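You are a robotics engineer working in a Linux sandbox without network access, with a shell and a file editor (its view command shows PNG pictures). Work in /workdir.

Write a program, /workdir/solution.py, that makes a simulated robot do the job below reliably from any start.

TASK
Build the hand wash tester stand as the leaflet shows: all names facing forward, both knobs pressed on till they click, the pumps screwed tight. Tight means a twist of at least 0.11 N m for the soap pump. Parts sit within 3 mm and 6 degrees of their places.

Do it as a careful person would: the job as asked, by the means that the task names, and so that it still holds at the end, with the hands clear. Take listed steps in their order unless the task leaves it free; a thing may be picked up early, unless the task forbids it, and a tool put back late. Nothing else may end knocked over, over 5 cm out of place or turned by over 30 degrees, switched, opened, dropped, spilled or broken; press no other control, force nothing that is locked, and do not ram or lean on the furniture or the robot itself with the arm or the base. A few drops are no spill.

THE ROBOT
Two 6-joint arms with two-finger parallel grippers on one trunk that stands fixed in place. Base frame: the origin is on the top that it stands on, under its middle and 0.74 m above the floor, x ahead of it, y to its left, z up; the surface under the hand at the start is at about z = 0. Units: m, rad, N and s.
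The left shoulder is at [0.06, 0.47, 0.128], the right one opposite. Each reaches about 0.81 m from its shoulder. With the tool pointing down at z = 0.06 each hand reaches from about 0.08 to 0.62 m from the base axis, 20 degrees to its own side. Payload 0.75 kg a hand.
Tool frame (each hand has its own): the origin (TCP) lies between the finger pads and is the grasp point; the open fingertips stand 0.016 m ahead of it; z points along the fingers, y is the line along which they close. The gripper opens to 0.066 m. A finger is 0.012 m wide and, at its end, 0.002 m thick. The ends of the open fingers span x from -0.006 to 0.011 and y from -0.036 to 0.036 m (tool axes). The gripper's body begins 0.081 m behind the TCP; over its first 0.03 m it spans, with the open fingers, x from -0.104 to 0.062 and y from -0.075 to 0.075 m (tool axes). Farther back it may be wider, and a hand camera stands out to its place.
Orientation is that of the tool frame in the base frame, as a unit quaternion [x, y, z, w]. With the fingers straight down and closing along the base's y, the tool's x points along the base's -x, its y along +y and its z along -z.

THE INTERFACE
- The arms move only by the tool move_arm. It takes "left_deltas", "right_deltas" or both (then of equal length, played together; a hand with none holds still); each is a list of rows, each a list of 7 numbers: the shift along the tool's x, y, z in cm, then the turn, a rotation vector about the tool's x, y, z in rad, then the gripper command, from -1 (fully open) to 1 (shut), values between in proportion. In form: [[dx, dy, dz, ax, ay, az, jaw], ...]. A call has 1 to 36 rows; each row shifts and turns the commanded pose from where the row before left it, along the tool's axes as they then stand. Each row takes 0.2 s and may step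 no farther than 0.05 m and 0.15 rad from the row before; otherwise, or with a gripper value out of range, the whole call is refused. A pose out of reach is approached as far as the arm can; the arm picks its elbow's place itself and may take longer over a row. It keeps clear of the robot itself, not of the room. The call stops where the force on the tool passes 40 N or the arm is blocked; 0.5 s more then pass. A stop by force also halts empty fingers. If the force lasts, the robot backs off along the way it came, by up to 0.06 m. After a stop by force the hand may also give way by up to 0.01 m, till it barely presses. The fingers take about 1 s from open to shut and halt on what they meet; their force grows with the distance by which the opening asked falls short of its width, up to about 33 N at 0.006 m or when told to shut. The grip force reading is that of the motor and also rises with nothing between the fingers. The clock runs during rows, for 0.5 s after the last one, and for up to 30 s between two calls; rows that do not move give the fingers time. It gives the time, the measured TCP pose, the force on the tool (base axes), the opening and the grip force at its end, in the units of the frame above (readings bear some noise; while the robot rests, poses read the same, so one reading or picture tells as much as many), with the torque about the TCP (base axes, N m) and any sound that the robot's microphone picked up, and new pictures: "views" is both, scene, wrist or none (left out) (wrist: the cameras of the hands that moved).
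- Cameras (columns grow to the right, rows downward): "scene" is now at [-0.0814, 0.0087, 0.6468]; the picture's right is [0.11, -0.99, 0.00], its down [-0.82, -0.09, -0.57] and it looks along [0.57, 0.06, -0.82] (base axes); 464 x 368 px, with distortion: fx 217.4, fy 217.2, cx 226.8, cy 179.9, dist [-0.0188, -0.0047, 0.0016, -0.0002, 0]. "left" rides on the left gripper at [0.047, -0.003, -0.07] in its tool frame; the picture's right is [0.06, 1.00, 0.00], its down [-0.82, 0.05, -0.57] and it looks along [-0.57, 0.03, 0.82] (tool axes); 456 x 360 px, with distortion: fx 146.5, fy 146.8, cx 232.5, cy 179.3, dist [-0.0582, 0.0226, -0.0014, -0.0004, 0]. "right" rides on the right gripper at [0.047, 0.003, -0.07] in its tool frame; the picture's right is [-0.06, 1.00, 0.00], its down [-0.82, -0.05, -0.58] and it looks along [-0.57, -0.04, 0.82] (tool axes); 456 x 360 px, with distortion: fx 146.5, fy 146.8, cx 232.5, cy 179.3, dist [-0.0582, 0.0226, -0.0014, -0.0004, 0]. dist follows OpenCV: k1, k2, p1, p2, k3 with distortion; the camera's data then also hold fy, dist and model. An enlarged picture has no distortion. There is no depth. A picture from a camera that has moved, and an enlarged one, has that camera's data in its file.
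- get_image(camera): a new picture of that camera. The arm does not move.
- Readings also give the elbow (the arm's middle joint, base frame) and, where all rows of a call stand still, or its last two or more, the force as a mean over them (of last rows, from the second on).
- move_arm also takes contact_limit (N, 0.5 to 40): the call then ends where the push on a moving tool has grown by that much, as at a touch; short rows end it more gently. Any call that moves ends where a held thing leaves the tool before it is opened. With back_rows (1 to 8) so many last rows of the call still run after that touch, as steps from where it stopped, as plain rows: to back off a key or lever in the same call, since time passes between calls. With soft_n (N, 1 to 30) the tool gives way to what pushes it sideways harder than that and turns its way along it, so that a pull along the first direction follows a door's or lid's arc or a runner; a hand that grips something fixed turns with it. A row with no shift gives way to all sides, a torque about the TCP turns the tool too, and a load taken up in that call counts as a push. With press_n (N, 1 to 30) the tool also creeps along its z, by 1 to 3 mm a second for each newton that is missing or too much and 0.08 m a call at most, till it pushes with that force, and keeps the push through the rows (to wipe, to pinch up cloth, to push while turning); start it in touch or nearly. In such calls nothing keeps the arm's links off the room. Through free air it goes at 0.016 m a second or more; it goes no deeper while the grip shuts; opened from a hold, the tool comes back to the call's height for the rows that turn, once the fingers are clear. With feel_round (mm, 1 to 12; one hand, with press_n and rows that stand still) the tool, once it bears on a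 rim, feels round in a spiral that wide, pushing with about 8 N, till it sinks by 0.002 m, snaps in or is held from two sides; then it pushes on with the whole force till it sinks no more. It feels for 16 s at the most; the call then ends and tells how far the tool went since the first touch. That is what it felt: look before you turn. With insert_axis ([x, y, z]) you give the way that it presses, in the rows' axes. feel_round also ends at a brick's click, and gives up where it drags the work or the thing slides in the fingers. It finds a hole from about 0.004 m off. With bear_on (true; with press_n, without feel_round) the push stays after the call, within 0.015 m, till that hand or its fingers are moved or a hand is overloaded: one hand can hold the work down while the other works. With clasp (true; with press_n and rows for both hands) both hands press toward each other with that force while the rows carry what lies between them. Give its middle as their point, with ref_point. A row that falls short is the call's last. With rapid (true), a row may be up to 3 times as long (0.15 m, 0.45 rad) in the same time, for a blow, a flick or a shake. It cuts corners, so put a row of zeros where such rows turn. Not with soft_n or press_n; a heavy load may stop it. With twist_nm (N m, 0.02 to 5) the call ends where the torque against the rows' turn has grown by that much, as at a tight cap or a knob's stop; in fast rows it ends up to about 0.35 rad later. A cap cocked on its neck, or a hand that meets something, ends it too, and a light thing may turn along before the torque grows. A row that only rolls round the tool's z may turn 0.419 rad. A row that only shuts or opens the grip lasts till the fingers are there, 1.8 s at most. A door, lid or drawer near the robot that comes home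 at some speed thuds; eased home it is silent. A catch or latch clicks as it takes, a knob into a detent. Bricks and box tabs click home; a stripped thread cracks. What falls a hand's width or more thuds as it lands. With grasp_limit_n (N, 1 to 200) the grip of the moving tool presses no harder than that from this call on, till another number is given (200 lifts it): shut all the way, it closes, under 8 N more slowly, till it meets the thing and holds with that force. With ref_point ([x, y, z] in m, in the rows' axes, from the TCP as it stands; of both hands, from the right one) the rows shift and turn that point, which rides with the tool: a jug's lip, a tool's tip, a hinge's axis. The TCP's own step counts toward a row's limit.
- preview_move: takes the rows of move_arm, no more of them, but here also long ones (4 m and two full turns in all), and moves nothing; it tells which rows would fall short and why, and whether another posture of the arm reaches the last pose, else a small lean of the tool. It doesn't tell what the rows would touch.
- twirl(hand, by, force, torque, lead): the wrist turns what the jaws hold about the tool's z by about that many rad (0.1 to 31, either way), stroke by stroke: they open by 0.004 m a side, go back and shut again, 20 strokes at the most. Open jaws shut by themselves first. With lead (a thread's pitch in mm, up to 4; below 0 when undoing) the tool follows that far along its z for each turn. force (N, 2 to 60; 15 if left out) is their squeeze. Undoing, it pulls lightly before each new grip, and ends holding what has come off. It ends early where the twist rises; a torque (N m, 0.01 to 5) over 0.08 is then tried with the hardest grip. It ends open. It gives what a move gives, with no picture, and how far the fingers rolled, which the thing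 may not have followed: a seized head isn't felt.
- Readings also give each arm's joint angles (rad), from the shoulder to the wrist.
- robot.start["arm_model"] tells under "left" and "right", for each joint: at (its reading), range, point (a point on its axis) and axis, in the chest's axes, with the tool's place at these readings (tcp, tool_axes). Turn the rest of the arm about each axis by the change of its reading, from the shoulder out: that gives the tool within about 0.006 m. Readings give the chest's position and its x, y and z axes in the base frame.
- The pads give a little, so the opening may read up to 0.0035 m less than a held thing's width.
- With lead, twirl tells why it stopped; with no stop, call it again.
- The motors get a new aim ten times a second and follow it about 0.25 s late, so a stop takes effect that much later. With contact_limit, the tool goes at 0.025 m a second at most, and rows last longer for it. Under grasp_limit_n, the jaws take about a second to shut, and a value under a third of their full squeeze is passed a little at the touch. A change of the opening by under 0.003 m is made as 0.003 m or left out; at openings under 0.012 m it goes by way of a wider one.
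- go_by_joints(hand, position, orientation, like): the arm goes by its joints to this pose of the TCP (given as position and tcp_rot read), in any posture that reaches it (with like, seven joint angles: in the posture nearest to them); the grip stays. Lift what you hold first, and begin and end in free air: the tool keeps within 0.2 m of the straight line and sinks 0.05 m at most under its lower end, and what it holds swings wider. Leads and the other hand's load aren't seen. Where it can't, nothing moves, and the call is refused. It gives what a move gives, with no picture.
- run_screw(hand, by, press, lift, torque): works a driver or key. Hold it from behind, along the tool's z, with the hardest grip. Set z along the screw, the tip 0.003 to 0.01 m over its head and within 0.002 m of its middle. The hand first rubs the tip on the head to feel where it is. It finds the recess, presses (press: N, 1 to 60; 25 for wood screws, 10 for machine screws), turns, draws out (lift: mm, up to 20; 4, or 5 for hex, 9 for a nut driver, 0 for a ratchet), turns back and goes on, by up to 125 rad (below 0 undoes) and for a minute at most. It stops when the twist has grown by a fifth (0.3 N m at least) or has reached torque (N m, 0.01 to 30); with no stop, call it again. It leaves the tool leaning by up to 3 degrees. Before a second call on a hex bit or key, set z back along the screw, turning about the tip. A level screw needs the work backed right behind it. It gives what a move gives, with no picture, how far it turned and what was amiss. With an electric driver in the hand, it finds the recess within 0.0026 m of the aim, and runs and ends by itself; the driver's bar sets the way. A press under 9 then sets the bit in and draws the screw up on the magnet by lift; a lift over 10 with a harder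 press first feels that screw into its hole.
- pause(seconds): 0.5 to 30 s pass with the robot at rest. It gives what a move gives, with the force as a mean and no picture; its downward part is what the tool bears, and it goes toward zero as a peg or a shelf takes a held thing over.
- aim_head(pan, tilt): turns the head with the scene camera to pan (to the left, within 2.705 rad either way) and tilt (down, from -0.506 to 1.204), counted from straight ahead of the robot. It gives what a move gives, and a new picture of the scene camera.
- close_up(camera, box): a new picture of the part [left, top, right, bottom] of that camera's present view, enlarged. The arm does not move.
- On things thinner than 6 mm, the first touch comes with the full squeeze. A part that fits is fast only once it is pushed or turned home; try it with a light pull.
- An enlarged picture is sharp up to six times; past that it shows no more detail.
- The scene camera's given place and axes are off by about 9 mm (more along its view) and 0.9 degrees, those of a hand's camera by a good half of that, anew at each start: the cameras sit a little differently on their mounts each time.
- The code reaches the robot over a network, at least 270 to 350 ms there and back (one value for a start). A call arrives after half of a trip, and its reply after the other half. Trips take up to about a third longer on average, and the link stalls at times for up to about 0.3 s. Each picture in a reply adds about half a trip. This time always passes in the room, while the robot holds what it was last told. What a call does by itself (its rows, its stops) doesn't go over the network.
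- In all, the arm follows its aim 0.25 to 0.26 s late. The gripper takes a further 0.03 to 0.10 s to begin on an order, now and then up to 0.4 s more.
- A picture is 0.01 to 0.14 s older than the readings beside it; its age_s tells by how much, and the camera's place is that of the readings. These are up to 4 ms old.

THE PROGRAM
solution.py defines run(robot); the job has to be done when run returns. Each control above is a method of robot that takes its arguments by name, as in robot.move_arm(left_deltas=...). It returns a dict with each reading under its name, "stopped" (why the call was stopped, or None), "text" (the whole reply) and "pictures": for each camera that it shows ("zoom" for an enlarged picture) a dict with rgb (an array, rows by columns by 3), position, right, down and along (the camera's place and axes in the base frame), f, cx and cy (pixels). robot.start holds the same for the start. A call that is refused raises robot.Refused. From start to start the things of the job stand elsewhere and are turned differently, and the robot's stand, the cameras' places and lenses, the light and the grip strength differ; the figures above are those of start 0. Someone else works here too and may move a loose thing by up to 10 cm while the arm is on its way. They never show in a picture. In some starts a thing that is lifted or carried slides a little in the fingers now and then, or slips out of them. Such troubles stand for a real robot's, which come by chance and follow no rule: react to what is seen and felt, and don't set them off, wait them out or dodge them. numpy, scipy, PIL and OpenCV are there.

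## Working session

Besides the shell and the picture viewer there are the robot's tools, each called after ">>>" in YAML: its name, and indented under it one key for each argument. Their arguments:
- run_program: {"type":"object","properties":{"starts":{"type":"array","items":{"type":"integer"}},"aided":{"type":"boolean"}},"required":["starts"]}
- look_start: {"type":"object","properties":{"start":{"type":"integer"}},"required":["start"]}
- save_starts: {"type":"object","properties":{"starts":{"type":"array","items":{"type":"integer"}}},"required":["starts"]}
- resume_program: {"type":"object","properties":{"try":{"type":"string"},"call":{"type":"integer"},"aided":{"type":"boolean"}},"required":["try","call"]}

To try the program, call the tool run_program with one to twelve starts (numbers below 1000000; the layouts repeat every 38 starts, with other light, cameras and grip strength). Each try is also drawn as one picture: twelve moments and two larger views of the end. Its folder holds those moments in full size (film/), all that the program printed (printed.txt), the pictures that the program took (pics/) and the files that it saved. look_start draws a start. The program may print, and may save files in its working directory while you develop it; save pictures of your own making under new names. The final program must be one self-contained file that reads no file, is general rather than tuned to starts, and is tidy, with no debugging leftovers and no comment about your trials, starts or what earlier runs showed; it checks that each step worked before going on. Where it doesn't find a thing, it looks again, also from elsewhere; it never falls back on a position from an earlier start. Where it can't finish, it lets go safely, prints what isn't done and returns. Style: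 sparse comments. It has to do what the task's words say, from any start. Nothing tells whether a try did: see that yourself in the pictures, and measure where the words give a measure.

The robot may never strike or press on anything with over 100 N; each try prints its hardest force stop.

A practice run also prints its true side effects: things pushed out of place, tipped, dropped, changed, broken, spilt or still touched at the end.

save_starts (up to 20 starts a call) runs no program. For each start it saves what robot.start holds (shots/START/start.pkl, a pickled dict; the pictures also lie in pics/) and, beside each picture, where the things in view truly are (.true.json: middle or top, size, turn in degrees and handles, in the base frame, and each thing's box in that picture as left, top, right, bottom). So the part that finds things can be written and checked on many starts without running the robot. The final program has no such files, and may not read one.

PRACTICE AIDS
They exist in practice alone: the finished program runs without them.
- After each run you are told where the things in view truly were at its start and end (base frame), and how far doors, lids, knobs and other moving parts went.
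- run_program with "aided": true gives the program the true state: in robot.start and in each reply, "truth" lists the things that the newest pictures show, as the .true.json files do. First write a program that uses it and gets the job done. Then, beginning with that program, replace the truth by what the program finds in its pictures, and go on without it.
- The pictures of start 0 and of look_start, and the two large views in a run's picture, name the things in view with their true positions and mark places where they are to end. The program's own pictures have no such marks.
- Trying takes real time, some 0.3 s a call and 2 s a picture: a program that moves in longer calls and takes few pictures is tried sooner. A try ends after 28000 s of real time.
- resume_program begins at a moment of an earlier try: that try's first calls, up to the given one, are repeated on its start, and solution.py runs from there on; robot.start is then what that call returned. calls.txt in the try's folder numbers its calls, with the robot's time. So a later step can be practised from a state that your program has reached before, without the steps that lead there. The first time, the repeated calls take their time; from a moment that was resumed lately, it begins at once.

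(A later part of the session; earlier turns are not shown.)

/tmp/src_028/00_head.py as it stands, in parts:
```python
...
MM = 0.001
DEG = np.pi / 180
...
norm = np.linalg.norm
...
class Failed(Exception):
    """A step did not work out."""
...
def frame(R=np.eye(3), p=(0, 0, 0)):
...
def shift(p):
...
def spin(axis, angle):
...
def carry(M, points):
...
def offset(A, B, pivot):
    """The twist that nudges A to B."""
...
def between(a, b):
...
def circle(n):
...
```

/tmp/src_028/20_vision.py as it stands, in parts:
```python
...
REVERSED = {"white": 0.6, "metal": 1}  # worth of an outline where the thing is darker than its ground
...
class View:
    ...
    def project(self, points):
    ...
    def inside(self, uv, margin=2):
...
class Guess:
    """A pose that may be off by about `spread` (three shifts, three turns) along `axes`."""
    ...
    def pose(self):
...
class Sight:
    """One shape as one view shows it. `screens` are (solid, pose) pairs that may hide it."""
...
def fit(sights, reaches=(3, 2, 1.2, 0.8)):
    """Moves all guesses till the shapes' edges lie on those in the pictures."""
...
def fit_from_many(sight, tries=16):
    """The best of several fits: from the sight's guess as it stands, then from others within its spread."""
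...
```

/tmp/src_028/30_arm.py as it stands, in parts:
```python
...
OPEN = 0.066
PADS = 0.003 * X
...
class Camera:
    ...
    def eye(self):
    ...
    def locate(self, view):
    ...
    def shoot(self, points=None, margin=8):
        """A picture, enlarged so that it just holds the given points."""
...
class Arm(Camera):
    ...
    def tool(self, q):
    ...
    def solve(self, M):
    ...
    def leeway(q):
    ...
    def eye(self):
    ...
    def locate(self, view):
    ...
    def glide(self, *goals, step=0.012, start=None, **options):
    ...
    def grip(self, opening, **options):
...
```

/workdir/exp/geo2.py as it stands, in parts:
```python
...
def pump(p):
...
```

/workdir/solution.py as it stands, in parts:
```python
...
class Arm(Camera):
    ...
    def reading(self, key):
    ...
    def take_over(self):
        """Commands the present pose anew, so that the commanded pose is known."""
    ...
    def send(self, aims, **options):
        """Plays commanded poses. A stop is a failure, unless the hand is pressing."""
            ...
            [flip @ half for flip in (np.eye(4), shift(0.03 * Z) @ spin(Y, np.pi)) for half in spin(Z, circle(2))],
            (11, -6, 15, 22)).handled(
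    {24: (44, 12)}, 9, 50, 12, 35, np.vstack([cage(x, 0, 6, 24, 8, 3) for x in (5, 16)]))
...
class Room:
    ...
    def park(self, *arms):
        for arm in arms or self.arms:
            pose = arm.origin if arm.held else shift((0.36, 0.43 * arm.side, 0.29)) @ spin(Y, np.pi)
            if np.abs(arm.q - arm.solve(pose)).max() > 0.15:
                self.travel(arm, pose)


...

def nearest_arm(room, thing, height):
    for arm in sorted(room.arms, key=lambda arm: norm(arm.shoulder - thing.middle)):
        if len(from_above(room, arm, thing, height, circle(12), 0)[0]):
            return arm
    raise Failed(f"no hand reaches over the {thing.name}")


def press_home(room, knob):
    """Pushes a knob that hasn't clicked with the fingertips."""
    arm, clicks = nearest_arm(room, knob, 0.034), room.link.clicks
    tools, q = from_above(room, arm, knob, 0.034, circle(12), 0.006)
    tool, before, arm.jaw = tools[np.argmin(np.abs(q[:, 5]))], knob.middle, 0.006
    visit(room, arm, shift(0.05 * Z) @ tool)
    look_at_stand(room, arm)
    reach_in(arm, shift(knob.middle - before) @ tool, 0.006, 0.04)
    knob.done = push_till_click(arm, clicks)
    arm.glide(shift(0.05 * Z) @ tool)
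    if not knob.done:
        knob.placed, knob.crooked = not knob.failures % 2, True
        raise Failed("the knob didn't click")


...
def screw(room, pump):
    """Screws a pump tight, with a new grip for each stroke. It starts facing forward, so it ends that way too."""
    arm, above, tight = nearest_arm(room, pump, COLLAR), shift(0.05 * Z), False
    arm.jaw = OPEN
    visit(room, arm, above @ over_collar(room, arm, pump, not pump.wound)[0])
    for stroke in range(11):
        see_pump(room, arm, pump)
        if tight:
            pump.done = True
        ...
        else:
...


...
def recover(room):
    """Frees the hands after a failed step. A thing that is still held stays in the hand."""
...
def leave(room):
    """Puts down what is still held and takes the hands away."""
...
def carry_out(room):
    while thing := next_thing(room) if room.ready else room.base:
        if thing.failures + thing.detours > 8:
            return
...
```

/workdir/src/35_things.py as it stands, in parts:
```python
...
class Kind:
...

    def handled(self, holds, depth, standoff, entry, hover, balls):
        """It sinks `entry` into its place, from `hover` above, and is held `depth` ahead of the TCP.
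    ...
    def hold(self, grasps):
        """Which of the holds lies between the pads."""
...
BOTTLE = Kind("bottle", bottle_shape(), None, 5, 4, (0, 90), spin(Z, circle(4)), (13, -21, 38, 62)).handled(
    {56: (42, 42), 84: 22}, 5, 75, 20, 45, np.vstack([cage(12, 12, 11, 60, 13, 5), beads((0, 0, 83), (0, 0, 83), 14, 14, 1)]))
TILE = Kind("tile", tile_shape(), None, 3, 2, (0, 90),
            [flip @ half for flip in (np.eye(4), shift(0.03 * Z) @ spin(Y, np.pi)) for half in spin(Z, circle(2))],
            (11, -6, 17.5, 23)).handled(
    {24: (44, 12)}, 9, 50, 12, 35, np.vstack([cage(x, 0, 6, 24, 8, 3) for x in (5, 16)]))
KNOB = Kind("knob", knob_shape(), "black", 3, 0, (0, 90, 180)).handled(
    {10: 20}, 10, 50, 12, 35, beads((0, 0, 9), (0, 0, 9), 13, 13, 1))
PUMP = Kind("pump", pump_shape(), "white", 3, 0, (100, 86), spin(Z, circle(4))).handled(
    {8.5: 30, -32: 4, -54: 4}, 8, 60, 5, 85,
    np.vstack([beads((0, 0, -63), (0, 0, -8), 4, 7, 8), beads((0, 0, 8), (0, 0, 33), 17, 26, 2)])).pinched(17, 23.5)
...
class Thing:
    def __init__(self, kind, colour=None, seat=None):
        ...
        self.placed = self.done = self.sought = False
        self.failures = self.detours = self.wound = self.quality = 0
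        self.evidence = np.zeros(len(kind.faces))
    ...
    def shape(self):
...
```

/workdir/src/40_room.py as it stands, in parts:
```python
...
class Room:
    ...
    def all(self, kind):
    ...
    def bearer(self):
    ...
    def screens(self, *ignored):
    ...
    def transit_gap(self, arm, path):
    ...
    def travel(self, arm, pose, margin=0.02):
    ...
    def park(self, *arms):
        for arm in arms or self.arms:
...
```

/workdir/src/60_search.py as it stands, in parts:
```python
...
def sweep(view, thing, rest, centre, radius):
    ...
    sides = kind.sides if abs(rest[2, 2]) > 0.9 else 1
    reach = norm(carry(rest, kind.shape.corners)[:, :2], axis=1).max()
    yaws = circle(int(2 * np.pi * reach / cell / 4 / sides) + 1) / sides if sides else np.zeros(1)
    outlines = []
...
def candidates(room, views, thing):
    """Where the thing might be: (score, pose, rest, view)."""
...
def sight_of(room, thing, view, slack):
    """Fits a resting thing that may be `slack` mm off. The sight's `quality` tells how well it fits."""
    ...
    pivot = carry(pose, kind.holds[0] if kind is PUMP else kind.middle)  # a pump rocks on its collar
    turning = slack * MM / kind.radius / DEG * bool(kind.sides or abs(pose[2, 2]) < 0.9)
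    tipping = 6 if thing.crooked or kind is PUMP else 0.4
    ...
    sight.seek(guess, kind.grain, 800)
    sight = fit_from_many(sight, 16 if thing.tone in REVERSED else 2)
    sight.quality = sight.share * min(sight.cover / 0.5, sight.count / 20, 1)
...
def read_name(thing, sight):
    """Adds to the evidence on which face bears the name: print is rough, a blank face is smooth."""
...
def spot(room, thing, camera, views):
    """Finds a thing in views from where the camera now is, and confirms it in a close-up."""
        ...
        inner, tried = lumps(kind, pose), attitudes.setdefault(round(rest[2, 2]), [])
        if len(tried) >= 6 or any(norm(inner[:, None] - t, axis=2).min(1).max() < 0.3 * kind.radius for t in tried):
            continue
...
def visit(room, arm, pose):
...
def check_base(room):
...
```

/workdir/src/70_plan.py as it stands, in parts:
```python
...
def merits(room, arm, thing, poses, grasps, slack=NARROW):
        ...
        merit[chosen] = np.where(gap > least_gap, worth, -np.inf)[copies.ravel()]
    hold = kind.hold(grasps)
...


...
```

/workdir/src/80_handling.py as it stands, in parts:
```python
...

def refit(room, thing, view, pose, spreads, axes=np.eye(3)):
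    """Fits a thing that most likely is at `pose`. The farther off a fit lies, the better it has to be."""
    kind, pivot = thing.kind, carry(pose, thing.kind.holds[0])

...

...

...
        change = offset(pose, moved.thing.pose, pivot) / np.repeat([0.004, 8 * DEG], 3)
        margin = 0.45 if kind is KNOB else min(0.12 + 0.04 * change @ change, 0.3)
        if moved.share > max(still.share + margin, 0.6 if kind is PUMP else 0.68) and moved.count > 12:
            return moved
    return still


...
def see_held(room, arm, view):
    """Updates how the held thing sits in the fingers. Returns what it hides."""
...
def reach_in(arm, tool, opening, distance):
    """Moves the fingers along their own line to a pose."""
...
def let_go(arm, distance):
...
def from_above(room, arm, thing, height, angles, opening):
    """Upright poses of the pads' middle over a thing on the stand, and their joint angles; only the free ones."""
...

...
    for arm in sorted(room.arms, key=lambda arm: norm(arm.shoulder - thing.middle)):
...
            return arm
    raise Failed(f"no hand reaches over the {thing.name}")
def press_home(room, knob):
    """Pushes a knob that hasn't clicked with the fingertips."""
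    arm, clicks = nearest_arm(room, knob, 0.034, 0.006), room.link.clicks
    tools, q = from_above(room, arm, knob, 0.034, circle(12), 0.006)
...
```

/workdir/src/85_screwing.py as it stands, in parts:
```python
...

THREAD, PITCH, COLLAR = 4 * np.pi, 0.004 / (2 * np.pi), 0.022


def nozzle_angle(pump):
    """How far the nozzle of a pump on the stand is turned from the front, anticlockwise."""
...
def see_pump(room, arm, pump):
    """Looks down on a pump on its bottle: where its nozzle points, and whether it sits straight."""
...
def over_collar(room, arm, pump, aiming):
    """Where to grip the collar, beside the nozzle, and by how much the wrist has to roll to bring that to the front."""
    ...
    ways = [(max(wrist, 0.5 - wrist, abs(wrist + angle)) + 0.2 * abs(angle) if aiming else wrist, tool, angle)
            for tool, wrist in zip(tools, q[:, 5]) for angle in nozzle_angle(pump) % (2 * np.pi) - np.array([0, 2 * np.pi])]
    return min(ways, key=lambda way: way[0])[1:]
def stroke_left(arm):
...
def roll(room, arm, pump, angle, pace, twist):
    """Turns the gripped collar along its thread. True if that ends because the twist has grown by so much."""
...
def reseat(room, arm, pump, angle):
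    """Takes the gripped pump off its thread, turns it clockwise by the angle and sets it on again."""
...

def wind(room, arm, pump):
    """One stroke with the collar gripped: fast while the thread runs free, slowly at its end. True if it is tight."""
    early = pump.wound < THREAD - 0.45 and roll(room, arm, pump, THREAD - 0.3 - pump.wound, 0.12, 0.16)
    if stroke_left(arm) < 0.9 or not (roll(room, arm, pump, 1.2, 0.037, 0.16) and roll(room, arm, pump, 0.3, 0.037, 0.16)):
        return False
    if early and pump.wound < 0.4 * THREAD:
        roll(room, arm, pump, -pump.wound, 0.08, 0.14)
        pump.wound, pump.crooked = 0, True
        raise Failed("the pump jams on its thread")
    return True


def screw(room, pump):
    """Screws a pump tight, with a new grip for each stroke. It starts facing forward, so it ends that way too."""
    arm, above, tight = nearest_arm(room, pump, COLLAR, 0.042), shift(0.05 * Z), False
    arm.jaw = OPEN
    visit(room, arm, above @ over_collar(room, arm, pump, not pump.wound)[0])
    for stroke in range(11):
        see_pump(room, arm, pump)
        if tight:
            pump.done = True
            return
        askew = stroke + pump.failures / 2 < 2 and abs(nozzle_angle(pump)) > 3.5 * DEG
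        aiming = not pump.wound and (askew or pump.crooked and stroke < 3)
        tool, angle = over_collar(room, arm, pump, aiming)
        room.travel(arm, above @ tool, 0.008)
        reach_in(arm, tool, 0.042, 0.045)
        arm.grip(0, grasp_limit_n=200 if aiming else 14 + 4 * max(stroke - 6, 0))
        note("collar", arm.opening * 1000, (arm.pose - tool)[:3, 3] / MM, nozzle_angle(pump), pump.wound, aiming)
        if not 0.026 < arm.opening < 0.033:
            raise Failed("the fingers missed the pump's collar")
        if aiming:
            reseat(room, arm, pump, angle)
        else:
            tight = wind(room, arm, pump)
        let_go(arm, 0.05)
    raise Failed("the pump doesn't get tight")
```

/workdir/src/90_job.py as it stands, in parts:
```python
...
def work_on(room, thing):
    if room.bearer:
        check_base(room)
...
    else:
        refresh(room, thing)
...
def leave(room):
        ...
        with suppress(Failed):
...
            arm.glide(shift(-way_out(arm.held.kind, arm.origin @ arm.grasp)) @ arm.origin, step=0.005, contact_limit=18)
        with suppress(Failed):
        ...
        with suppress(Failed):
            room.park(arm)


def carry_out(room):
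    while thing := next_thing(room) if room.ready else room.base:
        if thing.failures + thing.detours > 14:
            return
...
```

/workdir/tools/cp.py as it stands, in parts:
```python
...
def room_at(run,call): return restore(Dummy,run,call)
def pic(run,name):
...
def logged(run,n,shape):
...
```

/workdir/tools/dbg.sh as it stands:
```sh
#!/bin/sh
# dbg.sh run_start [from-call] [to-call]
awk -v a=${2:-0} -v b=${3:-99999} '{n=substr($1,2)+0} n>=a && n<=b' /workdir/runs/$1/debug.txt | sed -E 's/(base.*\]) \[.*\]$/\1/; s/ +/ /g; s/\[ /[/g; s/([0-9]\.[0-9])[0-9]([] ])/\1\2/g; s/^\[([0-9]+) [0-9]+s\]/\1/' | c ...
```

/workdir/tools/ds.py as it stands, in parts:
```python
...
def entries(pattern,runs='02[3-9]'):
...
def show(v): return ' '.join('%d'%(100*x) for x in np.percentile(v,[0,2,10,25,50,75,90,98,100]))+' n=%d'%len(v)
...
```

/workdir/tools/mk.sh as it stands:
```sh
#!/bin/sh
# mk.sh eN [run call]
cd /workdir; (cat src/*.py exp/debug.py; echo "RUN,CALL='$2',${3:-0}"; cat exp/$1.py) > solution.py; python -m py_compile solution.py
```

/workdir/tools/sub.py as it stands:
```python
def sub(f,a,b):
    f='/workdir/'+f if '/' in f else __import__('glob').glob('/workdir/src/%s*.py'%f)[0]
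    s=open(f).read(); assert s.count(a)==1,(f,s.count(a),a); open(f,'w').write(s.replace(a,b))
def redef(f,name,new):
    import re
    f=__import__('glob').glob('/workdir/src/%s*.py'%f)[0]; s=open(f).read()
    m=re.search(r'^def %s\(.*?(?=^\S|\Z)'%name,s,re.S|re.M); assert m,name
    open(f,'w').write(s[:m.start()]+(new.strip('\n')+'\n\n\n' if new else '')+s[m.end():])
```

```bash
cd /workdir; cat > /tmp/ed2.py <<'E'
exec(open('/workdir/tools/sub.py').read())
redef('80','refit','''def refit(room, thing, view, pose, spreads, axes=np.eye(3)):
    """Fits a thing that most likely is at `pose`. The farther off a fit lies, the better it has to be."""
    kind, pivot = thing.kind, carry(pose, thing.kind.holds[0])

    def sight(spread, tone):
        return Sight(view, kind.shape, tone, Guess(pose, spread, pivot, axes), screens=room.screens(thing))

    def unmoved(tone):
        result = sight(np.minimum(spreads[0], (1, 1, 1, 0.3, 0.3, 0.3)), tone)
        fit([result], (1.5, 1, 0.8))
        return result

    still = unmoved(thing.tone)
    if still.coloured and 0.3 < still.share < 0.8:  # in deep shade its edges show no colour
        still = max(still, unmoved("metal"), key=lambda option: option.share)
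    for spread, tries in zip(spreads, (1,) if still.share > 0.8 else (16,) if still.share > 0.42 else (16, 150)):
        moved = fit_from_many(sight(spread, thing.tone), tries)
        change = offset(pose, moved.thing.pose, pivot) / np.repeat([0.004, 8 * DEG], 3)
        margin = 0.45 if kind is KNOB else min(0.12 + 0.04 * change @ change, 0.3)
        if moved.share > max(still.share + margin, 0.6 if kind is PUMP else 0.68) and moved.count > 12:
            return moved
    return still
''')
sub('40','''            pose = arm.origin if arm.held else shift((0.36, 0.43 * arm.side, 0.29)) @ spin(Y, np.pi)
            if np.abs(arm.q - arm.solve(pose)).max() > 0.15:
                self.travel(arm, pose)
''','''            attitudes = spin(Z, circle(12)) @ frame(arm.origin[:3, :3]) if arm.held else spin(Y, [np.pi])
            q = arm.solve(shift((0.36, 0.43 * arm.side, 0.29)) @ attitudes)
            ease = np.minimum(np.minimum(arm.leeway(q), 10 * self.transit_gap(arm, q)), 0.3)
            goal = q[np.argmax(ease - 0.03 * np.abs(q - arm.q).max(1))]
            if np.abs(arm.q - goal).max() > 0.15:
                self.travel(arm, arm.tool(goal))
''')
sub('80','''def nearest_arm(room, thing, height):
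    for arm in sorted(room.arms, key=lambda arm: norm(arm.shoulder - thing.middle)):
        if len(from_above(room, arm, thing, height, circle(12), 0)[0]):
''','''def nearest_arm(room, thing, height, opening):
    for arm in sorted(room.arms, key=lambda arm: norm(arm.shoulder - thing.middle)):
        if len(from_above(room, arm, thing, height, circle(12), opening)[0]):
''')
sub('80','nearest_arm(room, knob, 0.034)','nearest_arm(room, knob, 0.034, 0.006)')
sub('85','nearest_arm(room, pump, COLLAR)','nearest_arm(room, pump, COLLAR, 0.042)')
sub('90','''    if room.bearer:
        check_base(room)
''','''    if room.bearer:
        check_base(room)
        see_held(room, room.bearer, room.bearer.shoot())
''')
sub('90','''            room.park(arm)
            arm.glide(shift(-way_out''','''            visit(room, arm, arm.origin)
            arm.glide(shift(-way_out''')
sub('90','thing.failures + thing.detours > 8','thing.failures + thing.detours > 14')
sub('35','(11, -6, 15, 22)','(11, -6, 17.5, 23)')
sub('70','''    hold = kind.hold(grasps)
    return merit - 300 * ((grasps @ shift(kind.holds[hold]))[:, 2, 3] - kind.depth) - 2.5 * (hold > 0)
''','''    hold = kind.hold(grasps)
    held = (grasps @ shift(kind.holds[hold]))[:, :3, 3]
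    if kind is PUMP:  # its tube should be in view
        merit -= 4 * np.maximum(0.7 - between(grasps[:, :3, 2], arm.mount[:3, 3] - held), 0)
    return merit - 300 * (held[:, 2] - kind.depth) - 2.5 * (hold > 0)
''')
E
python /tmp/ed2.py
cat > /tmp/tz.py <<'E'
exec(open('/workdir/tools/ds.py').read())
import builtins
R=[]
def note(*a,**k): got.append(a[1:])
for run,n in list(entries(r'measure \w+ tile [01]','02[68]')):
    s=logged(run,n,TILE.shape)
    if s.a[2]<.55: continue
    out=[]
    for zone in ((11,-6,15,22),(11,-6,17.5,23),(11,-6,19,24)):
        TILE.name_zone=zone; got=[]; read_name(Thing(TILE,s.tone_name),s); out.append({g[0]:g[3] for g in got})
    for k in out[0]:
        j=k^2
        if all(k in o and j in o for o in out) and out[0][k]>out[0][j] and out[0][k]>.05: R.append([x for o in out for x in (o[k],o[j])])
        elif all(k in o for o in out) and out[0][k]<.03 and out[0].get(j,0)<.03: R.append([x for o in out for x in (np.nan,-o[k])])
R=np.array(R); m=R[:,0]>0
for i in range(3): print('upright',show(R[m,2*i]*10),'| inverted',show(R[m,2*i+1]*10),'| blank',show(-R[~m,2*i+1]*10))
E
python /tmp/tz.py
```

```text
upright 138 253 288 359 409 444 488 542 574 n=76 | inverted 20 35 54 85 103 150 181 206 224 n=76 | blank 1 2 3 5 7 11 14 19 23 n=152
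upright 120 194 216 275 333 403 482 525 570 n=76 | inverted 4 4 5 7 11 23 43 58 70 n=76 | blank 1 2 3 5 7 11 15 19 23 n=152
upright 61 94 135 192 239 268 340 354 403 n=76 | inverted 3 4 5 6 9 15 19 29 40 n=76 | blank 1 2 3 5 7 11 15 20 24 n=152
```

```bash
cd /workdir; cat > /tmp/ed3.py <<'E'
exec(open('/workdir/tools/sub.py').read())
sub('35','(11, -6, 17.5, 23)','(11, -6, 18.5, 23.5)')
sub('35','self.failures = self.detours = self.wound = self.quality = 0','self.failures = self.detours = self.aimings = self.wound = self.quality = 0')
redef('85','wind','''def wind(room, arm, pump):
    """One stroke with the collar gripped: fast while the thread runs free, slowly at its end. True if it is tight."""
    early = pump.wound < THREAD - 0.45 and roll(room, arm, pump, THREAD - 0.3 - pump.wound, 0.12, TWIST)
    start, stops = carry(arm.pose, PADS), 0
    while stops < 2:
        if stroke_left(arm) < 0.3 or norm((carry(arm.pose, PADS) - start)[:2]) > 0.003:  # slipping pads roll aside
            return False
        stops = stops + 1 if roll(room, arm, pump, np.clip(THREAD + 0.22 - pump.wound, 0.3, 0.55), 0.037, TWIST) else 0
    if early and pump.wound < 0.4 * THREAD:
        roll(room, arm, pump, -pump.wound, 0.08, 0.14)
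        pump.wound, pump.crooked = 0, True
        raise Failed("the pump jams on its thread")
    return True
''')
redef('85','screw','''def screw(room, pump):
    """Screws a pump tight, with a new grip for each stroke. It starts facing forward, so it ends that way too."""
    arm, above, tight, squeeze = nearest_arm(room, pump, COLLAR, 0.042), shift(0.05 * Z), False, 16
    arm.jaw = OPEN
    visit(room, arm, above @ over_collar(room, arm, pump, not pump.wound)[0])
    for stroke in range(13):
        see_pump(room, arm, pump)
        if tight:
            pump.done = True
            return
        askew = pump.aimings < 4 and abs(nozzle_angle(pump) - AIM) > (4 + 2 * pump.aimings ** 2) * DEG
        aiming = not pump.wound and (askew or pump.crooked and stroke < 3)
        tool, angle = over_collar(room, arm, pump, aiming)
        room.travel(arm, above @ tool, 0.008)
        reach_in(arm, tool, 0.042, 0.045)
        arm.grip(0, grasp_limit_n=200 if aiming else squeeze)
        note("collar", arm.opening * 1000, (arm.pose - tool)[:3, 3] / MM, nozzle_angle(pump), pump.wound, aiming)
        if not 0.026 < arm.opening < 0.033:
            raise Failed("the fingers missed the pump's collar")
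        if aiming:
            pump.aimings += 1
            reseat(room, arm, pump, angle)
        else:
            tight = wind(room, arm, pump)
            squeeze += 3 * (pump.wound > THREAD + 0.2)
        let_go(arm, 0.05)
    raise Failed("the pump doesn't get tight")
''')
sub('85','''THREAD, PITCH, COLLAR = 4 * np.pi, 0.004 / (2 * np.pi), 0.022
''','''THREAD, PITCH, COLLAR = 4 * np.pi, 0.004 / (2 * np.pi), 0.022
TWIST = 0.16  # N m, well over the 0.11 asked for
AIM = -3 * DEG  # the thread is a little short of two turns
''')
sub('85','for angle in nozzle_angle(pump) % (2 * np.pi) - np.array([0, 2 * np.pi])]','for angle in (nozzle_angle(pump) - AIM) % (2 * np.pi) - np.array([0, 2 * np.pi])]')
sub('85','squeeze += 3 * (pump.wound > THREAD + 0.2)','squeeze += 3 if pump.wound > THREAD + 0.2 else 0')
sub('85','(4 + 2 * pump.aimings ** 2) * DEG','(3 + pump.aimings ** 2) * DEG')
E
python /tmp/ed3.py; tools/dbg.sh 028_start8 0 140 | grep -E "pink bottle|FAILED|explore" | cut -c1-150; cat /tmp/s.py
```

```text
58 spot pink bottle [(0.79, 0.35), (0.64, 0.41), (0.6, 0.36), (0.5, 0.4), (0.41, 0.23), (0.4, 0.18), (0.36, 0.24), (0.33, 0.21), (0.33, 0.07), (0.32, 
75 spot pink bottle []
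78 spot pink bottle [(0.36, 0.16), (0.33, 0.01), (0.31, 0.01), (0.27, 0.09), (0.24, 0.0), (0.23, 0.0), (0.22, 0.09), (0.22, 0.0), (0.22, 0.0)]
81 spot pink bottle []
84 spot pink bottle []
exec(open('/workdir/tools/cp.py').read())
import re
def first_cp(run): return sorted(int(re.findall(r'cp_(\d+)',f)[0]) for f in glob.glob('/workdir/runs/%s/cp_*'%run))[0]
for st in map(int,sys.argv[1:]):
    run='026_start%d'%st; room=room_at(run,first_cp(run)); t0=time.time()
    zs=sorted(os.path.basename(f)[:-4] for f in glob.glob('/workdir/runs/%s/pics/*_zoom.png'%run))
    zs=[z for z in zs if int(z[:3])>30][:6]; vs=[room.head.locate(pic(run,z)) for z in zs]
    room.head.shoot=lambda points=None,margin=0: max(vs,key=lambda v:v.inside(v.project(points)).sum())
    note=lambda *a,show=None: None
    print(st)
    for K in (PUMP,KNOB):
        room.things.append(Thing(K))
        for t in room.all(K): t.pose=None
        for t in room.all(K): spot(room,t,room.head,vs)
        print('  ',[None if t.pose is None else ((t.middle*1000).round().astype(int).tolist(),round(between(t.pose[:3,2],Z)/DEG),round(float(t.quality),2)) for t in room.all(K)],round(time.time()-t0))
        d=json.load(open('/workdir/shots/%d/pics/000_scene.true.json'%st)); d=d if isinstance(d,list) else d['things']
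        print('    true',[(x['centre'],x.get('tilt')) for x in d if x['name'].endswith(K.name) and x['centre'][1]>-.46])
```

```bash
cd /workdir; cat > /tmp/s2.py <<'E'
exec(open('/workdir/tools/cp.py').read())
import re
run='028_start8'
cps=sorted(int(re.findall(r'cp_(\d+)',f)[0]) for f in glob.glob('/workdir/runs/%s/cp_*'%run))
room=room_at(run,cps[0])
zs=sorted(os.path.basename(f)[:-4] for f in glob.glob('/workdir/runs/%s/pics/*_zoom.png'%run))
zs=[z for z in zs if int(z[:3])>30][:6]; vs=[room.head.locate(pic(run,z)) for z in zs]
t=room.all(BOTTLE)[0]; t.pose=None
c=sorted(candidates(room,vs,t),key=lambda o:-o[0])[0]; print(c[0],c[1][:3,3],c[2][2,2])
t.pose,t.rest=c[1],c[2]
s=sight_of(room,t,c[3],5); print(s.share,s.cover,s.count,s.quality)
note('x',show=[s]); im=cv2.imread('fits/001.jpg'); uv=s.view.project(t.middle).astype(int); print(uv)
cv2.imwrite('/workdir/view/a.png',cv2.resize(im,None,fx=2,fy=2))
for o in room.things:
    if o.pose is not None: print(o.name,(o.middle*1000).round(),end='; ')
E
python /tmp/s2.py
```

```text
0.793076446015956 [0.33 0.2  0.  ] 1.0
0.3482142857142857 1.0 39 0.3482142857142857
[412  38]
base [322. -20.  49.]; leaflet [619.  25. 130.]; pump holder [ 390. -257.   40.]; bar rest [440.  -2.   6.]; bar [440.  -2.  16.]; pink bottle [325. 198.  47.]; yellow bottle [418. 239.  46.]; green bottle [160. 176.  46.]; purple bottle [292. 410.  46.]; pink tile [556. 327.  15.]; yellow tile [198.  59.  15.]; green tile [178. -72.  15.]; purple tile [184.  -1.  15.]; knob [ 213. -131.    9.]; knob [ 248. -288.    9.]; pump [ 164. -246.   20.]; pump [ 415. -380.   20.]; pump [ 580. -305.   20.]; pump [ 284. -385.   20.]; 
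```

View /workdir/view/a.png

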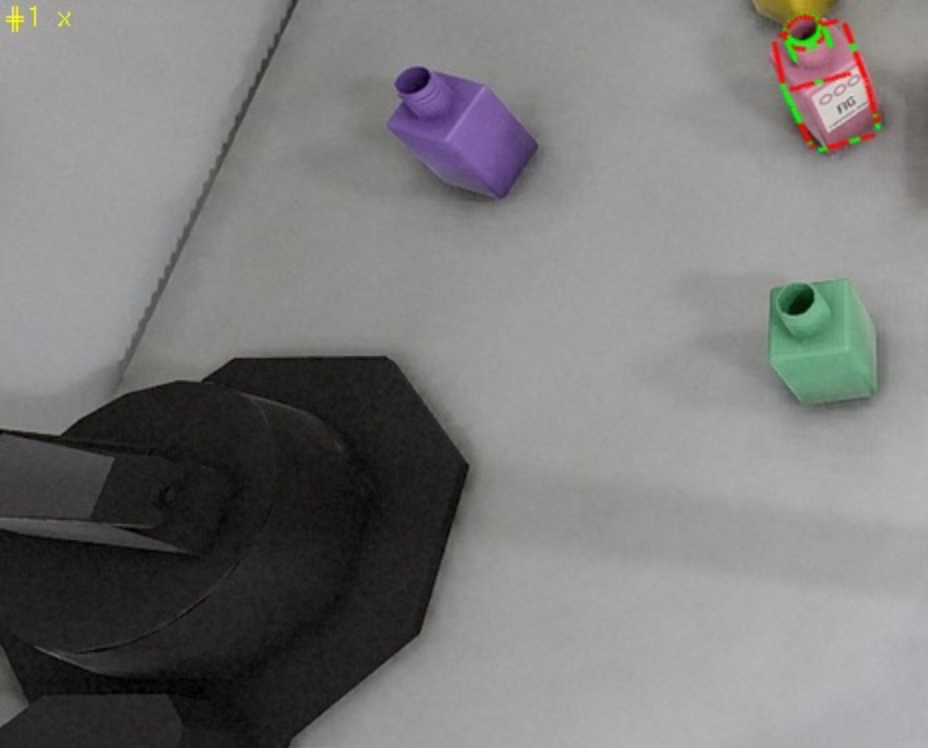

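```bash
cd /workdir; cat > /tmp/ed4.py <<'E'
exec(open('/workdir/tools/sub.py').read())
sub('35','''    def handled(self''','''    def reach(self, pose):
        """Its radius as seen from above."""
        return norm((self.shape.corners - self.middle) @ pose[:2, :3].T, axis=1).max()

    def handled(self''')
sub('60','turning = slack * MM / kind.radius / DEG','turning = slack * MM / kind.reach(pose) / DEG')
sub('60','''    reach = norm(carry(rest, kind.shape.corners)[:, :2], axis=1).max()
    yaws = circle(int(2 * np.pi * reach / cell''','''    yaws = circle(int(2 * np.pi * kind.reach(rest) / cell''')
sub('60','.min(1).max() < 0.3 * kind.radius for t','.min(1).max() < 0.26 * kind.reach(pose) for t')
sub('60','16 if thing.tone in REVERSED else 2)','16 if thing.tone in REVERSED else 5)')
E
python /tmp/ed4.py; cat > /tmp/s.py <<'E'
exec(open('/workdir/tools/cp.py').read())
import re
def first_cp(run): return sorted(int(re.findall(r'cp_(\d+)',f)[0]) for f in glob.glob('/workdir/runs/%s/cp_*'%run))[0]
for run in sys.argv[1:]:
    run=run.replace('/','_start'); room=room_at(run,first_cp(run)); t0=time.time()
    n0=min(int(l[1:].split()[0]) for l in open('/workdir/runs/%s/debug.txt'%run) if '] spot' in l)
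    zs=sorted(os.path.basename(f)[:-4] for f in glob.glob('/workdir/runs/%s/pics/*_zoom.png'%run))
    zs=[z for z in zs if int(z[:3])<=n0][-6:]; vs=[room.head.locate(pic(run,z)) for z in zs]
    room.head.shoot=lambda points=None,margin=0: max(vs,key=lambda v:v.inside(v.project(points)).sum())
    note=lambda *a,show=None: None
    T=room.things[2:]; old=[(t.name,t.middle) for t in T if t.pose is not None]
    for t in T: t.pose=None
    out=[]
    for t in T:
        spot(room,t,room.head,vs)
        if t.pose is None: out.append(t.name+' NONE'+str([(m*1000).round().tolist() for n,m in old if n==t.name and t.kind.sides]))
        elif not any(n==t.name and norm(m-t.middle)<.015 for n,m in old): out.append(t.name+' NEW %s %.2f'%(t.middle,t.quality))
        elif t.quality<.7: out.append('%s %.2f'%(t.name,t.quality))
    print(run,round(time.time()-t0),out)
E
export OMP_NUM_THREADS=1 OPENBLAS_NUM_THREADS=1; time (python /tmp/s.py 028/8 028/5 028/13 028/38 028/41 028/44 026/2 026/7 > /tmp/o0 & python /tmp/s.py 028/4 028/10 028/12 028/15 028/54 028/57 026/11 026/16 > /tmp/o1; wait); cat /tmp/o0 /tmp/o1
```

```text
028_start8 74 ['pump holder NONE[[390.0, -257.0, 40.0]]', 'bar rest NONE[[440.0, -2.0, 6.0]]', 'pink bottle NONE[]', 'yellow bottle NONE[[418.0, 239.0, 46.0]]', 'green bottle NONE[[160.0, 176.0, 46.0]]', 'purple bottle NONE[[292.0, 410.0, 46.0]]', 'pink tile NONE[[556.0, 327.0, 15.0]]', 'knob NONE[]', 'pump NONE[]', 'pump NONE[]', 'pump NONE[]', 'pump NONE[]']
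028_start5 68 ['pump holder NONE[[385.0, -215.0, 40.0]]', 'bar rest NONE[[468.0, 103.0, 6.0]]', 'pink bottle NONE[[395.0, 442.0, 47.0]]', 'yellow bottle NONE[[379.0, 339.0, 46.0]]', 'green bottle NONE[[456.0, 354.0, 47.0]]', 'purple bottle NONE[[259.0, 297.0, 46.0]]', 'pink tile NONE[[62.0, 286.0, 15.0]]', 'purple tile NONE[[184.0, 361.0, 15.0]]', 'knob NONE[]', 'pump NONE[]', 'pump NONE[]', 'pump NONE[]']
028_start13 72 ['pump holder NONE[[383.0, -264.0, 40.0]]', 'bar rest NONE[[456.0, -18.0, 6.0]]', 'pink bottle NONE[[448.0, 209.0, 47.0]]', 'yellow bottle NONE[[541.0, 235.0, 47.0]]', 'green bottle NONE[[379.0, 202.0, 47.0]]', 'purple bottle NONE[[311.0, 213.0, 47.0]]', 'pink tile NEW [0.45 0.2  0.02] 0.93', 'green tile NEW [0.39 0.19 0.01] 0.81', 'purple tile NONE[[81.0, 89.0, 15.0]]', 'knob NONE[]', 'pump NONE[]', 'pump NONE[]', 'pump NONE[]']
028_start38 58 ['pump holder NONE[[385.0, -264.0, 39.0]]', 'bar rest NONE[[444.0, -10.0, 6.0]]', 'bar NONE[[444.0, -10.0, 14.0]]', 'yellow bottle NONE[[588.0, 308.0, 46.0]]', 'green bottle NONE[[459.0, 194.0, 46.0]]', 'purple bottle NONE[[152.0, 332.0, 47.0]]', 'pink tile NONE[[405.0, 361.0, 15.0]]', 'yellow tile NONE[[244.0, 338.0, 15.0]]', 'purple tile NONE[[443.0, 412.0, 15.0]]', 'knob NONE[]', 'knob NONE[]', 'pump NONE[]', 'pump NONE[]', 'pump NONE[]', 'pump NONE[]']
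028_start41 70 ['pump holder NONE[[387.0, -254.0, 40.0]]', 'bar rest NONE[[460.0, -6.0, 6.0]]', 'green bottle NONE[[126.0, 205.0, 46.0]]', 'purple bottle NONE[[250.0, 415.0, 46.0]]', 'pink tile NONE[[469.0, 325.0, 15.0]]', 'yellow tile NONE[[552.0, 345.0, 15.0]]', 'purple tile NONE[[334.0, 400.0, 15.0]]', 'pump NONE[]', 'pump NONE[]', 'pump NONE[]']
028_start44 65 ['pump holder NONE[[380.0, -259.0, 39.0]]', 'bar rest NONE[[441.0, -23.0, 6.0]]', 'pink bottle NONE[[187.0, 283.0, 47.0]]', 'yellow bottle NONE[[254.0, 322.0, 46.0]]', 'green bottle NONE[[303.0, 214.0, 47.0]]', 'purple bottle NONE[[346.0, 288.0, 47.0]]', 'pink tile NONE[[111.0, 34.0, 15.0]]', 'yellow tile NONE[[35.0, 160.0, 15.0]]', 'green tile NONE[[441.0, 268.0, 15.0]]', 'purple tile NONE[[403.0, 376.0, 15.0]]', 'knob NONE[]', 'knob NONE[]', 'pump NONE[]', 'pump NONE[]', 'pump NONE[]']
026_start2 69 ['pump holder NONE[[382.0, -259.0, 40.0]]', 'bar rest NONE[[463.0, 8.0, 6.0]]', 'yellow bottle NONE[[354.0, 257.0, 46.0]]', 'green bottle NONE[[628.0, 276.0, 46.0]]', 'purple bottle NONE[[200.0, 188.0, 47.0]]', 'yellow tile NONE[[397.0, 362.0, 15.0]]', 'purple tile NONE[[419.0, 220.0, 15.0]]', 'knob NONE[]', 'pump 0.69', 'pump 0.54', 'pump NONE[]', 'pump NONE[]']
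026_start7 63 ['pump holder NONE[[358.0, -254.0, 40.0]]', 'bar rest NONE[[433.0, -8.0, 6.0]]', 'pink bottle NONE[[88.0, 252.0, 47.0]]', 'yellow bottle NONE[[340.0, 276.0, 47.0]]', 'green bottle NONE[[593.0, 326.0, 47.0]]', 'pink tile NONE[[220.0, 405.0, 15.0]]', 'yellow tile NONE[[299.0, 428.0, 15.0]]', 'green tile NONE[[474.0, 308.0, 15.0]]', 'purple tile NONE[[143.0, 92.0, 15.0]]', 'knob NONE[]', 'knob NONE[]', 'pump NONE[]', 'pump NONE[]', 'pump NONE[]', 'pump NONE[]']
028_start4 64 ['pump holder NONE[[389.0, -260.0, 41.0]]', 'bar rest NONE[[454.0, -30.0, 6.0]]', 'pink bottle NONE[[515.0, 273.0, 47.0]]', 'yellow bottle NONE[[593.0, 387.0, 47.0]]', 'green bottle NONE[[363.0, 387.0, 47.0]]', 'purple bottle NONE[[403.0, 225.0, 47.0]]', 'pink tile NONE[[285.0, 234.0, 15.0]]', 'yellow tile NONE[[142.0, 236.0, 15.0]]', 'green tile NONE[[139.0, 135.0, 15.0]]', 'purple tile NONE[[122.0, 25.0, 15.0]]', 'knob NONE[]', 'pump NONE[]', 'pump NONE[]', 'pump NONE[]']
028_start10 68 ['pump holder NONE[[378.0, -267.0, 39.0]]', 'bar rest NONE[[437.0, 52.0, 6.0]]', 'pink bottle NONE[[341.0, 389.0, 47.0]]', 'yellow bottle NONE[[555.0, 252.0, 47.0]]', 'green bottle NONE[[334.0, 238.0, 47.0]]', 'purple bottle NONE[[551.0, 339.0, 46.0]]', 'pink tile NONE[[419.0, 310.0, 15.0]]', 'yellow tile NONE[[44.0, 185.0, 15.0]]', 'green tile NONE[[117.0, 125.0, 15.0]]', 'knob NONE[]', 'pump NONE[]', 'pump NONE[]', 'pump NONE[]', 'pump NONE[]']
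028_start12 91 ['pump holder NONE[[391.0, -259.0, 41.0]]', 'bar rest NONE[[451.0, -14.0, 6.0]]', 'pink bottle NONE[[88.0, 336.0, 47.0]]', 'yellow bottle NONE[[426.0, 280.0, 47.0]]', 'green bottle NONE[[544.0, 294.0, 49.0]]', 'purple bottle NONE[[226.0, 300.0, 47.0]]', 'pink tile NONE[[299.0, 221.0, 15.0]]', 'yellow tile NONE[[114.0, 26.0, 15.0]]', 'knob NONE[]', 'pump NONE[]', 'pump NONE[]', 'pump NONE[]']
028_start15 68 ['pump holder NONE[[377.0, -258.0, 40.0]]', 'bar rest NONE[[416.0, 2.0, 6.0]]', 'pink bottle NONE[[300.0, 262.0, 47.0]]', 'yellow bottle NONE[[273.0, 381.0, 46.0]]', 'green bottle NONE[[414.0, 324.0, 46.0]]', 'purple bottle NONE[[132.0, 30.0, 47.0]]', 'yellow tile NONE[[63.0, 246.0, 15.0]]', 'green tile NONE[[141.0, 167.0, 15.0]]', 'knob NEW [0.16 0.03 0.01] 0.86', 'pump NONE[]', 'pump NONE[]', 'pump NONE[]', 'pump NONE[]']
028_start54 65 ['pump holder NONE[[386.0, -261.0, 39.0]]', 'bar rest NONE[[434.0, -27.0, 6.0]]', 'pink bottle NONE[[173.0, 333.0, 47.0]]', 'yellow bottle NONE[[248.0, 332.0, 47.0]]', 'green bottle NONE[[425.0, 359.0, 47.0]]', 'yellow tile NONE[[314.0, 382.0, 15.0]]', 'green tile NONE[[368.0, 265.0, 15.0]]', 'purple tile NONE[[113.0, 130.0, 15.0]]', 'knob NONE[]', 'knob NONE[]', 'pump NONE[]', 'pump NONE[]', 'pump NONE[]', 'pump NONE[]']
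028_start57 64 ['pump holder NONE[[379.0, -185.0, 40.0]]', 'bar rest NONE[[438.0, 48.0, 6.0]]', 'pink bottle NONE[[644.0, 339.0, 47.0]]', 'yellow bottle NONE[[156.0, 301.0, 46.0]]', 'green bottle NONE[[391.0, 285.0, 47.0]]', 'purple bottle NONE[[224.0, 287.0, 47.0]]', 'pink tile NONE[[103.0, 86.0, 15.0]]', 'yellow tile NONE[[99.0, 168.0, 15.0]]', 'green tile NONE[[239.0, 371.0, 15.0]]', 'purple tile NONE[[529.0, 428.0, 15.0]]', 'knob NONE[]', 'pump NONE[]', 'pump NONE[]', 'pump NONE[]', 'pump NONE[]']
026_start11 63 ['pump holder NONE[[380.0, -263.0, 40.0]]', 'bar rest NONE[[435.0, -10.0, 6.0]]', 'pink bottle NONE[[534.0, 293.0, 46.0]]', 'yellow bottle NONE[[391.0, 206.0, 47.0]]', 'green bottle NONE[[269.0, 192.0, 47.0]]', 'purple bottle NONE[[486.0, 389.0, 46.0]]', 'pink tile 0.62', 'yellow tile NONE[[206.0, 213.0, 15.0]]', 'green tile NONE[[435.0, 317.0, 15.0]]', 'purple tile NONE[[101.0, 239.0, 15.0]]', 'knob NONE[]', 'pump NONE[]', 'pump NONE[]', 'pump NONE[]', 'pump NONE[]']
026_start16 62 ['pump holder NONE[[387.0, -261.0, 39.0]]', 'bar rest NONE[[435.0, -26.0, 6.0]]', 'pink bottle NONE[[173.0, 333.0, 47.0]]', 'yellow bottle NONE[[247.0, 332.0, 47.0]]', 'green bottle NONE[[424.0, 359.0, 47.0]]', 'yellow tile NONE[[313.0, 382.0, 15.0]]', 'green tile NONE[[367.0, 265.0, 15.0]]', 'purple tile NONE[[113.0, 130.0, 15.0]]', 'knob NONE[]', 'knob NONE[]', 'pump NONE[]', 'pump NONE[]', 'pump NONE[]', 'pump NONE[]']
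real	9m8.557s
user	17m45.950s
sys	0m1.616s
```

```bash
cd /workdir; python - <<'E'
s=open('/tmp/s.py').read()
s=s.replace("zs=[z for z in zs if int(z[:3])<=n0][-6:]","i=[k for k in range(len(zs)-5) if int(zs[k+5][:3])-int(zs[k][:3])==5][0]; zs=zs[i:i+6]")
s=s.replace("print(run,round(time.time()-t0),out)","print(run,round(time.time()-t0),out[:5])")
open('/tmp/s.py','w').write(s)
E
export OMP_NUM_THREADS=1 OPENBLAS_NUM_THREADS=1; time (python /tmp/s.py 028/8 028/5 028/13 028/38 028/41 028/44 > /tmp/o0 & python /tmp/s.py 028/4 028/10 028/12 028/15 028/54 028/57 > /tmp/o1; wait); cat /tmp/o0 /tmp/o1
```

```text
Still running in the background as job /tmp/bash_jobs.1000/1ae52f8fa987 (pid 9445).
```

```bash
cd /workdir; J=/tmp/bash_jobs.1000/1ae52f8fa987; for i in $(seq 100); do [ -f $J/rc ] && break; sleep 5; done; cat $J/stdout $J/stderr
```

```text
028_start8 95 ['bar rest NONE[[440.0, -2.0, 6.0]]', 'pink bottle NEW [0.33 0.2  0.05] 1.00']
028_start5 122 ['bar rest NONE[[468.0, 103.0, 6.0]]']
028_start13 123 ['bar rest NONE[[456.0, -18.0, 6.0]]', 'pump NONE[]']
028_start38 123 ['bar rest NONE[[444.0, -10.0, 6.0]]', 'green tile 0.64']
028_start41 124 ['bar rest NONE[[460.0, -6.0, 6.0]]', 'pump 0.68', 'pump 0.62']
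028_start44 105 ['bar rest NONE[[441.0, -23.0, 6.0]]', 'pump NONE[]']
028_start4 95 ['bar rest NONE[[454.0, -30.0, 6.0]]', 'green bottle 0.61']
028_start10 121 ['bar rest NONE[[437.0, 52.0, 6.0]]', 'pump 0.69', 'pump NEW [ 0.41 -0.19  0.02] 0.72']
028_start12 123 ['bar rest NONE[[451.0, -14.0, 6.0]]', 'green bottle 0.61']
028_start15 124 ['bar rest NONE[[416.0, 2.0, 6.0]]', 'pump 0.69', 'pump 0.66']
028_start54 123 ['bar rest NONE[[434.0, -27.0, 6.0]]', 'pump 0.69']
028_start57 106 ['bar rest NONE[[438.0, 48.0, 6.0]]']

real	11m32.996s
user	22m45.528s
sys	0m1.168s
```

```bash
cd /workdir; cat > tools/final.sh <<'E'
#!/bin/sh
# the final program: src without debugging lines
cd /workdir; cat src/*.py | grep -v 'note(' > solution.py; python -m py_compile solution.py; python -m pyflakes solution.py 2>/dev/null; wc solution.py
E
chmod +x tools/final.sh; tools/final.sh
cat > exp/strip.py <<'E'
_finale=finale
def finale(room):
    _finale(room)
    if os.getcwd().split('start')[-1].split('/')[0] not in ('39','47'): return
    for pump,sq in zip(room.all(PUMP),(16,20,24,200)):
        try:
            arm=nearest_arm(room,pump,COLLAR,.042); arm.jaw=OPEN
            visit(room,arm,shift(.05*Z)@over_collar(room,arm,pump,False)[0]); see_pump(room,arm,pump)
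            reach_in(arm,over_collar(room,arm,pump,False)[0],.042,.045); arm.grip(0,grasp_limit_n=sq)
            for tw in (.16,.25,.4,.8):
                q0,t0=arm.q[5],arm.reading('torque')[2]
                arm.send(arm.aim@spin(Z,np.linspace(0,.2,8)[1:]),press_n=3,twist_nm=tw,ref_point=PADS.tolist())
                note('STRIP',sq,arm.reading('gripper_force'),tw,arm.q[5]-q0,t0,arm.reading('torque')[2]); arm.take_over()
            let_go(arm,.05); see_pump(room,arm,pump)
        except Failed as f: note('STRIP failed',str(f)); recover(room)
    leave(room)
E
tools/mk.sh strip; rm -rf /tmp/src_029; cp -r src /tmp/src_029
```

```text
  2130  12486 100478 solution.py
```

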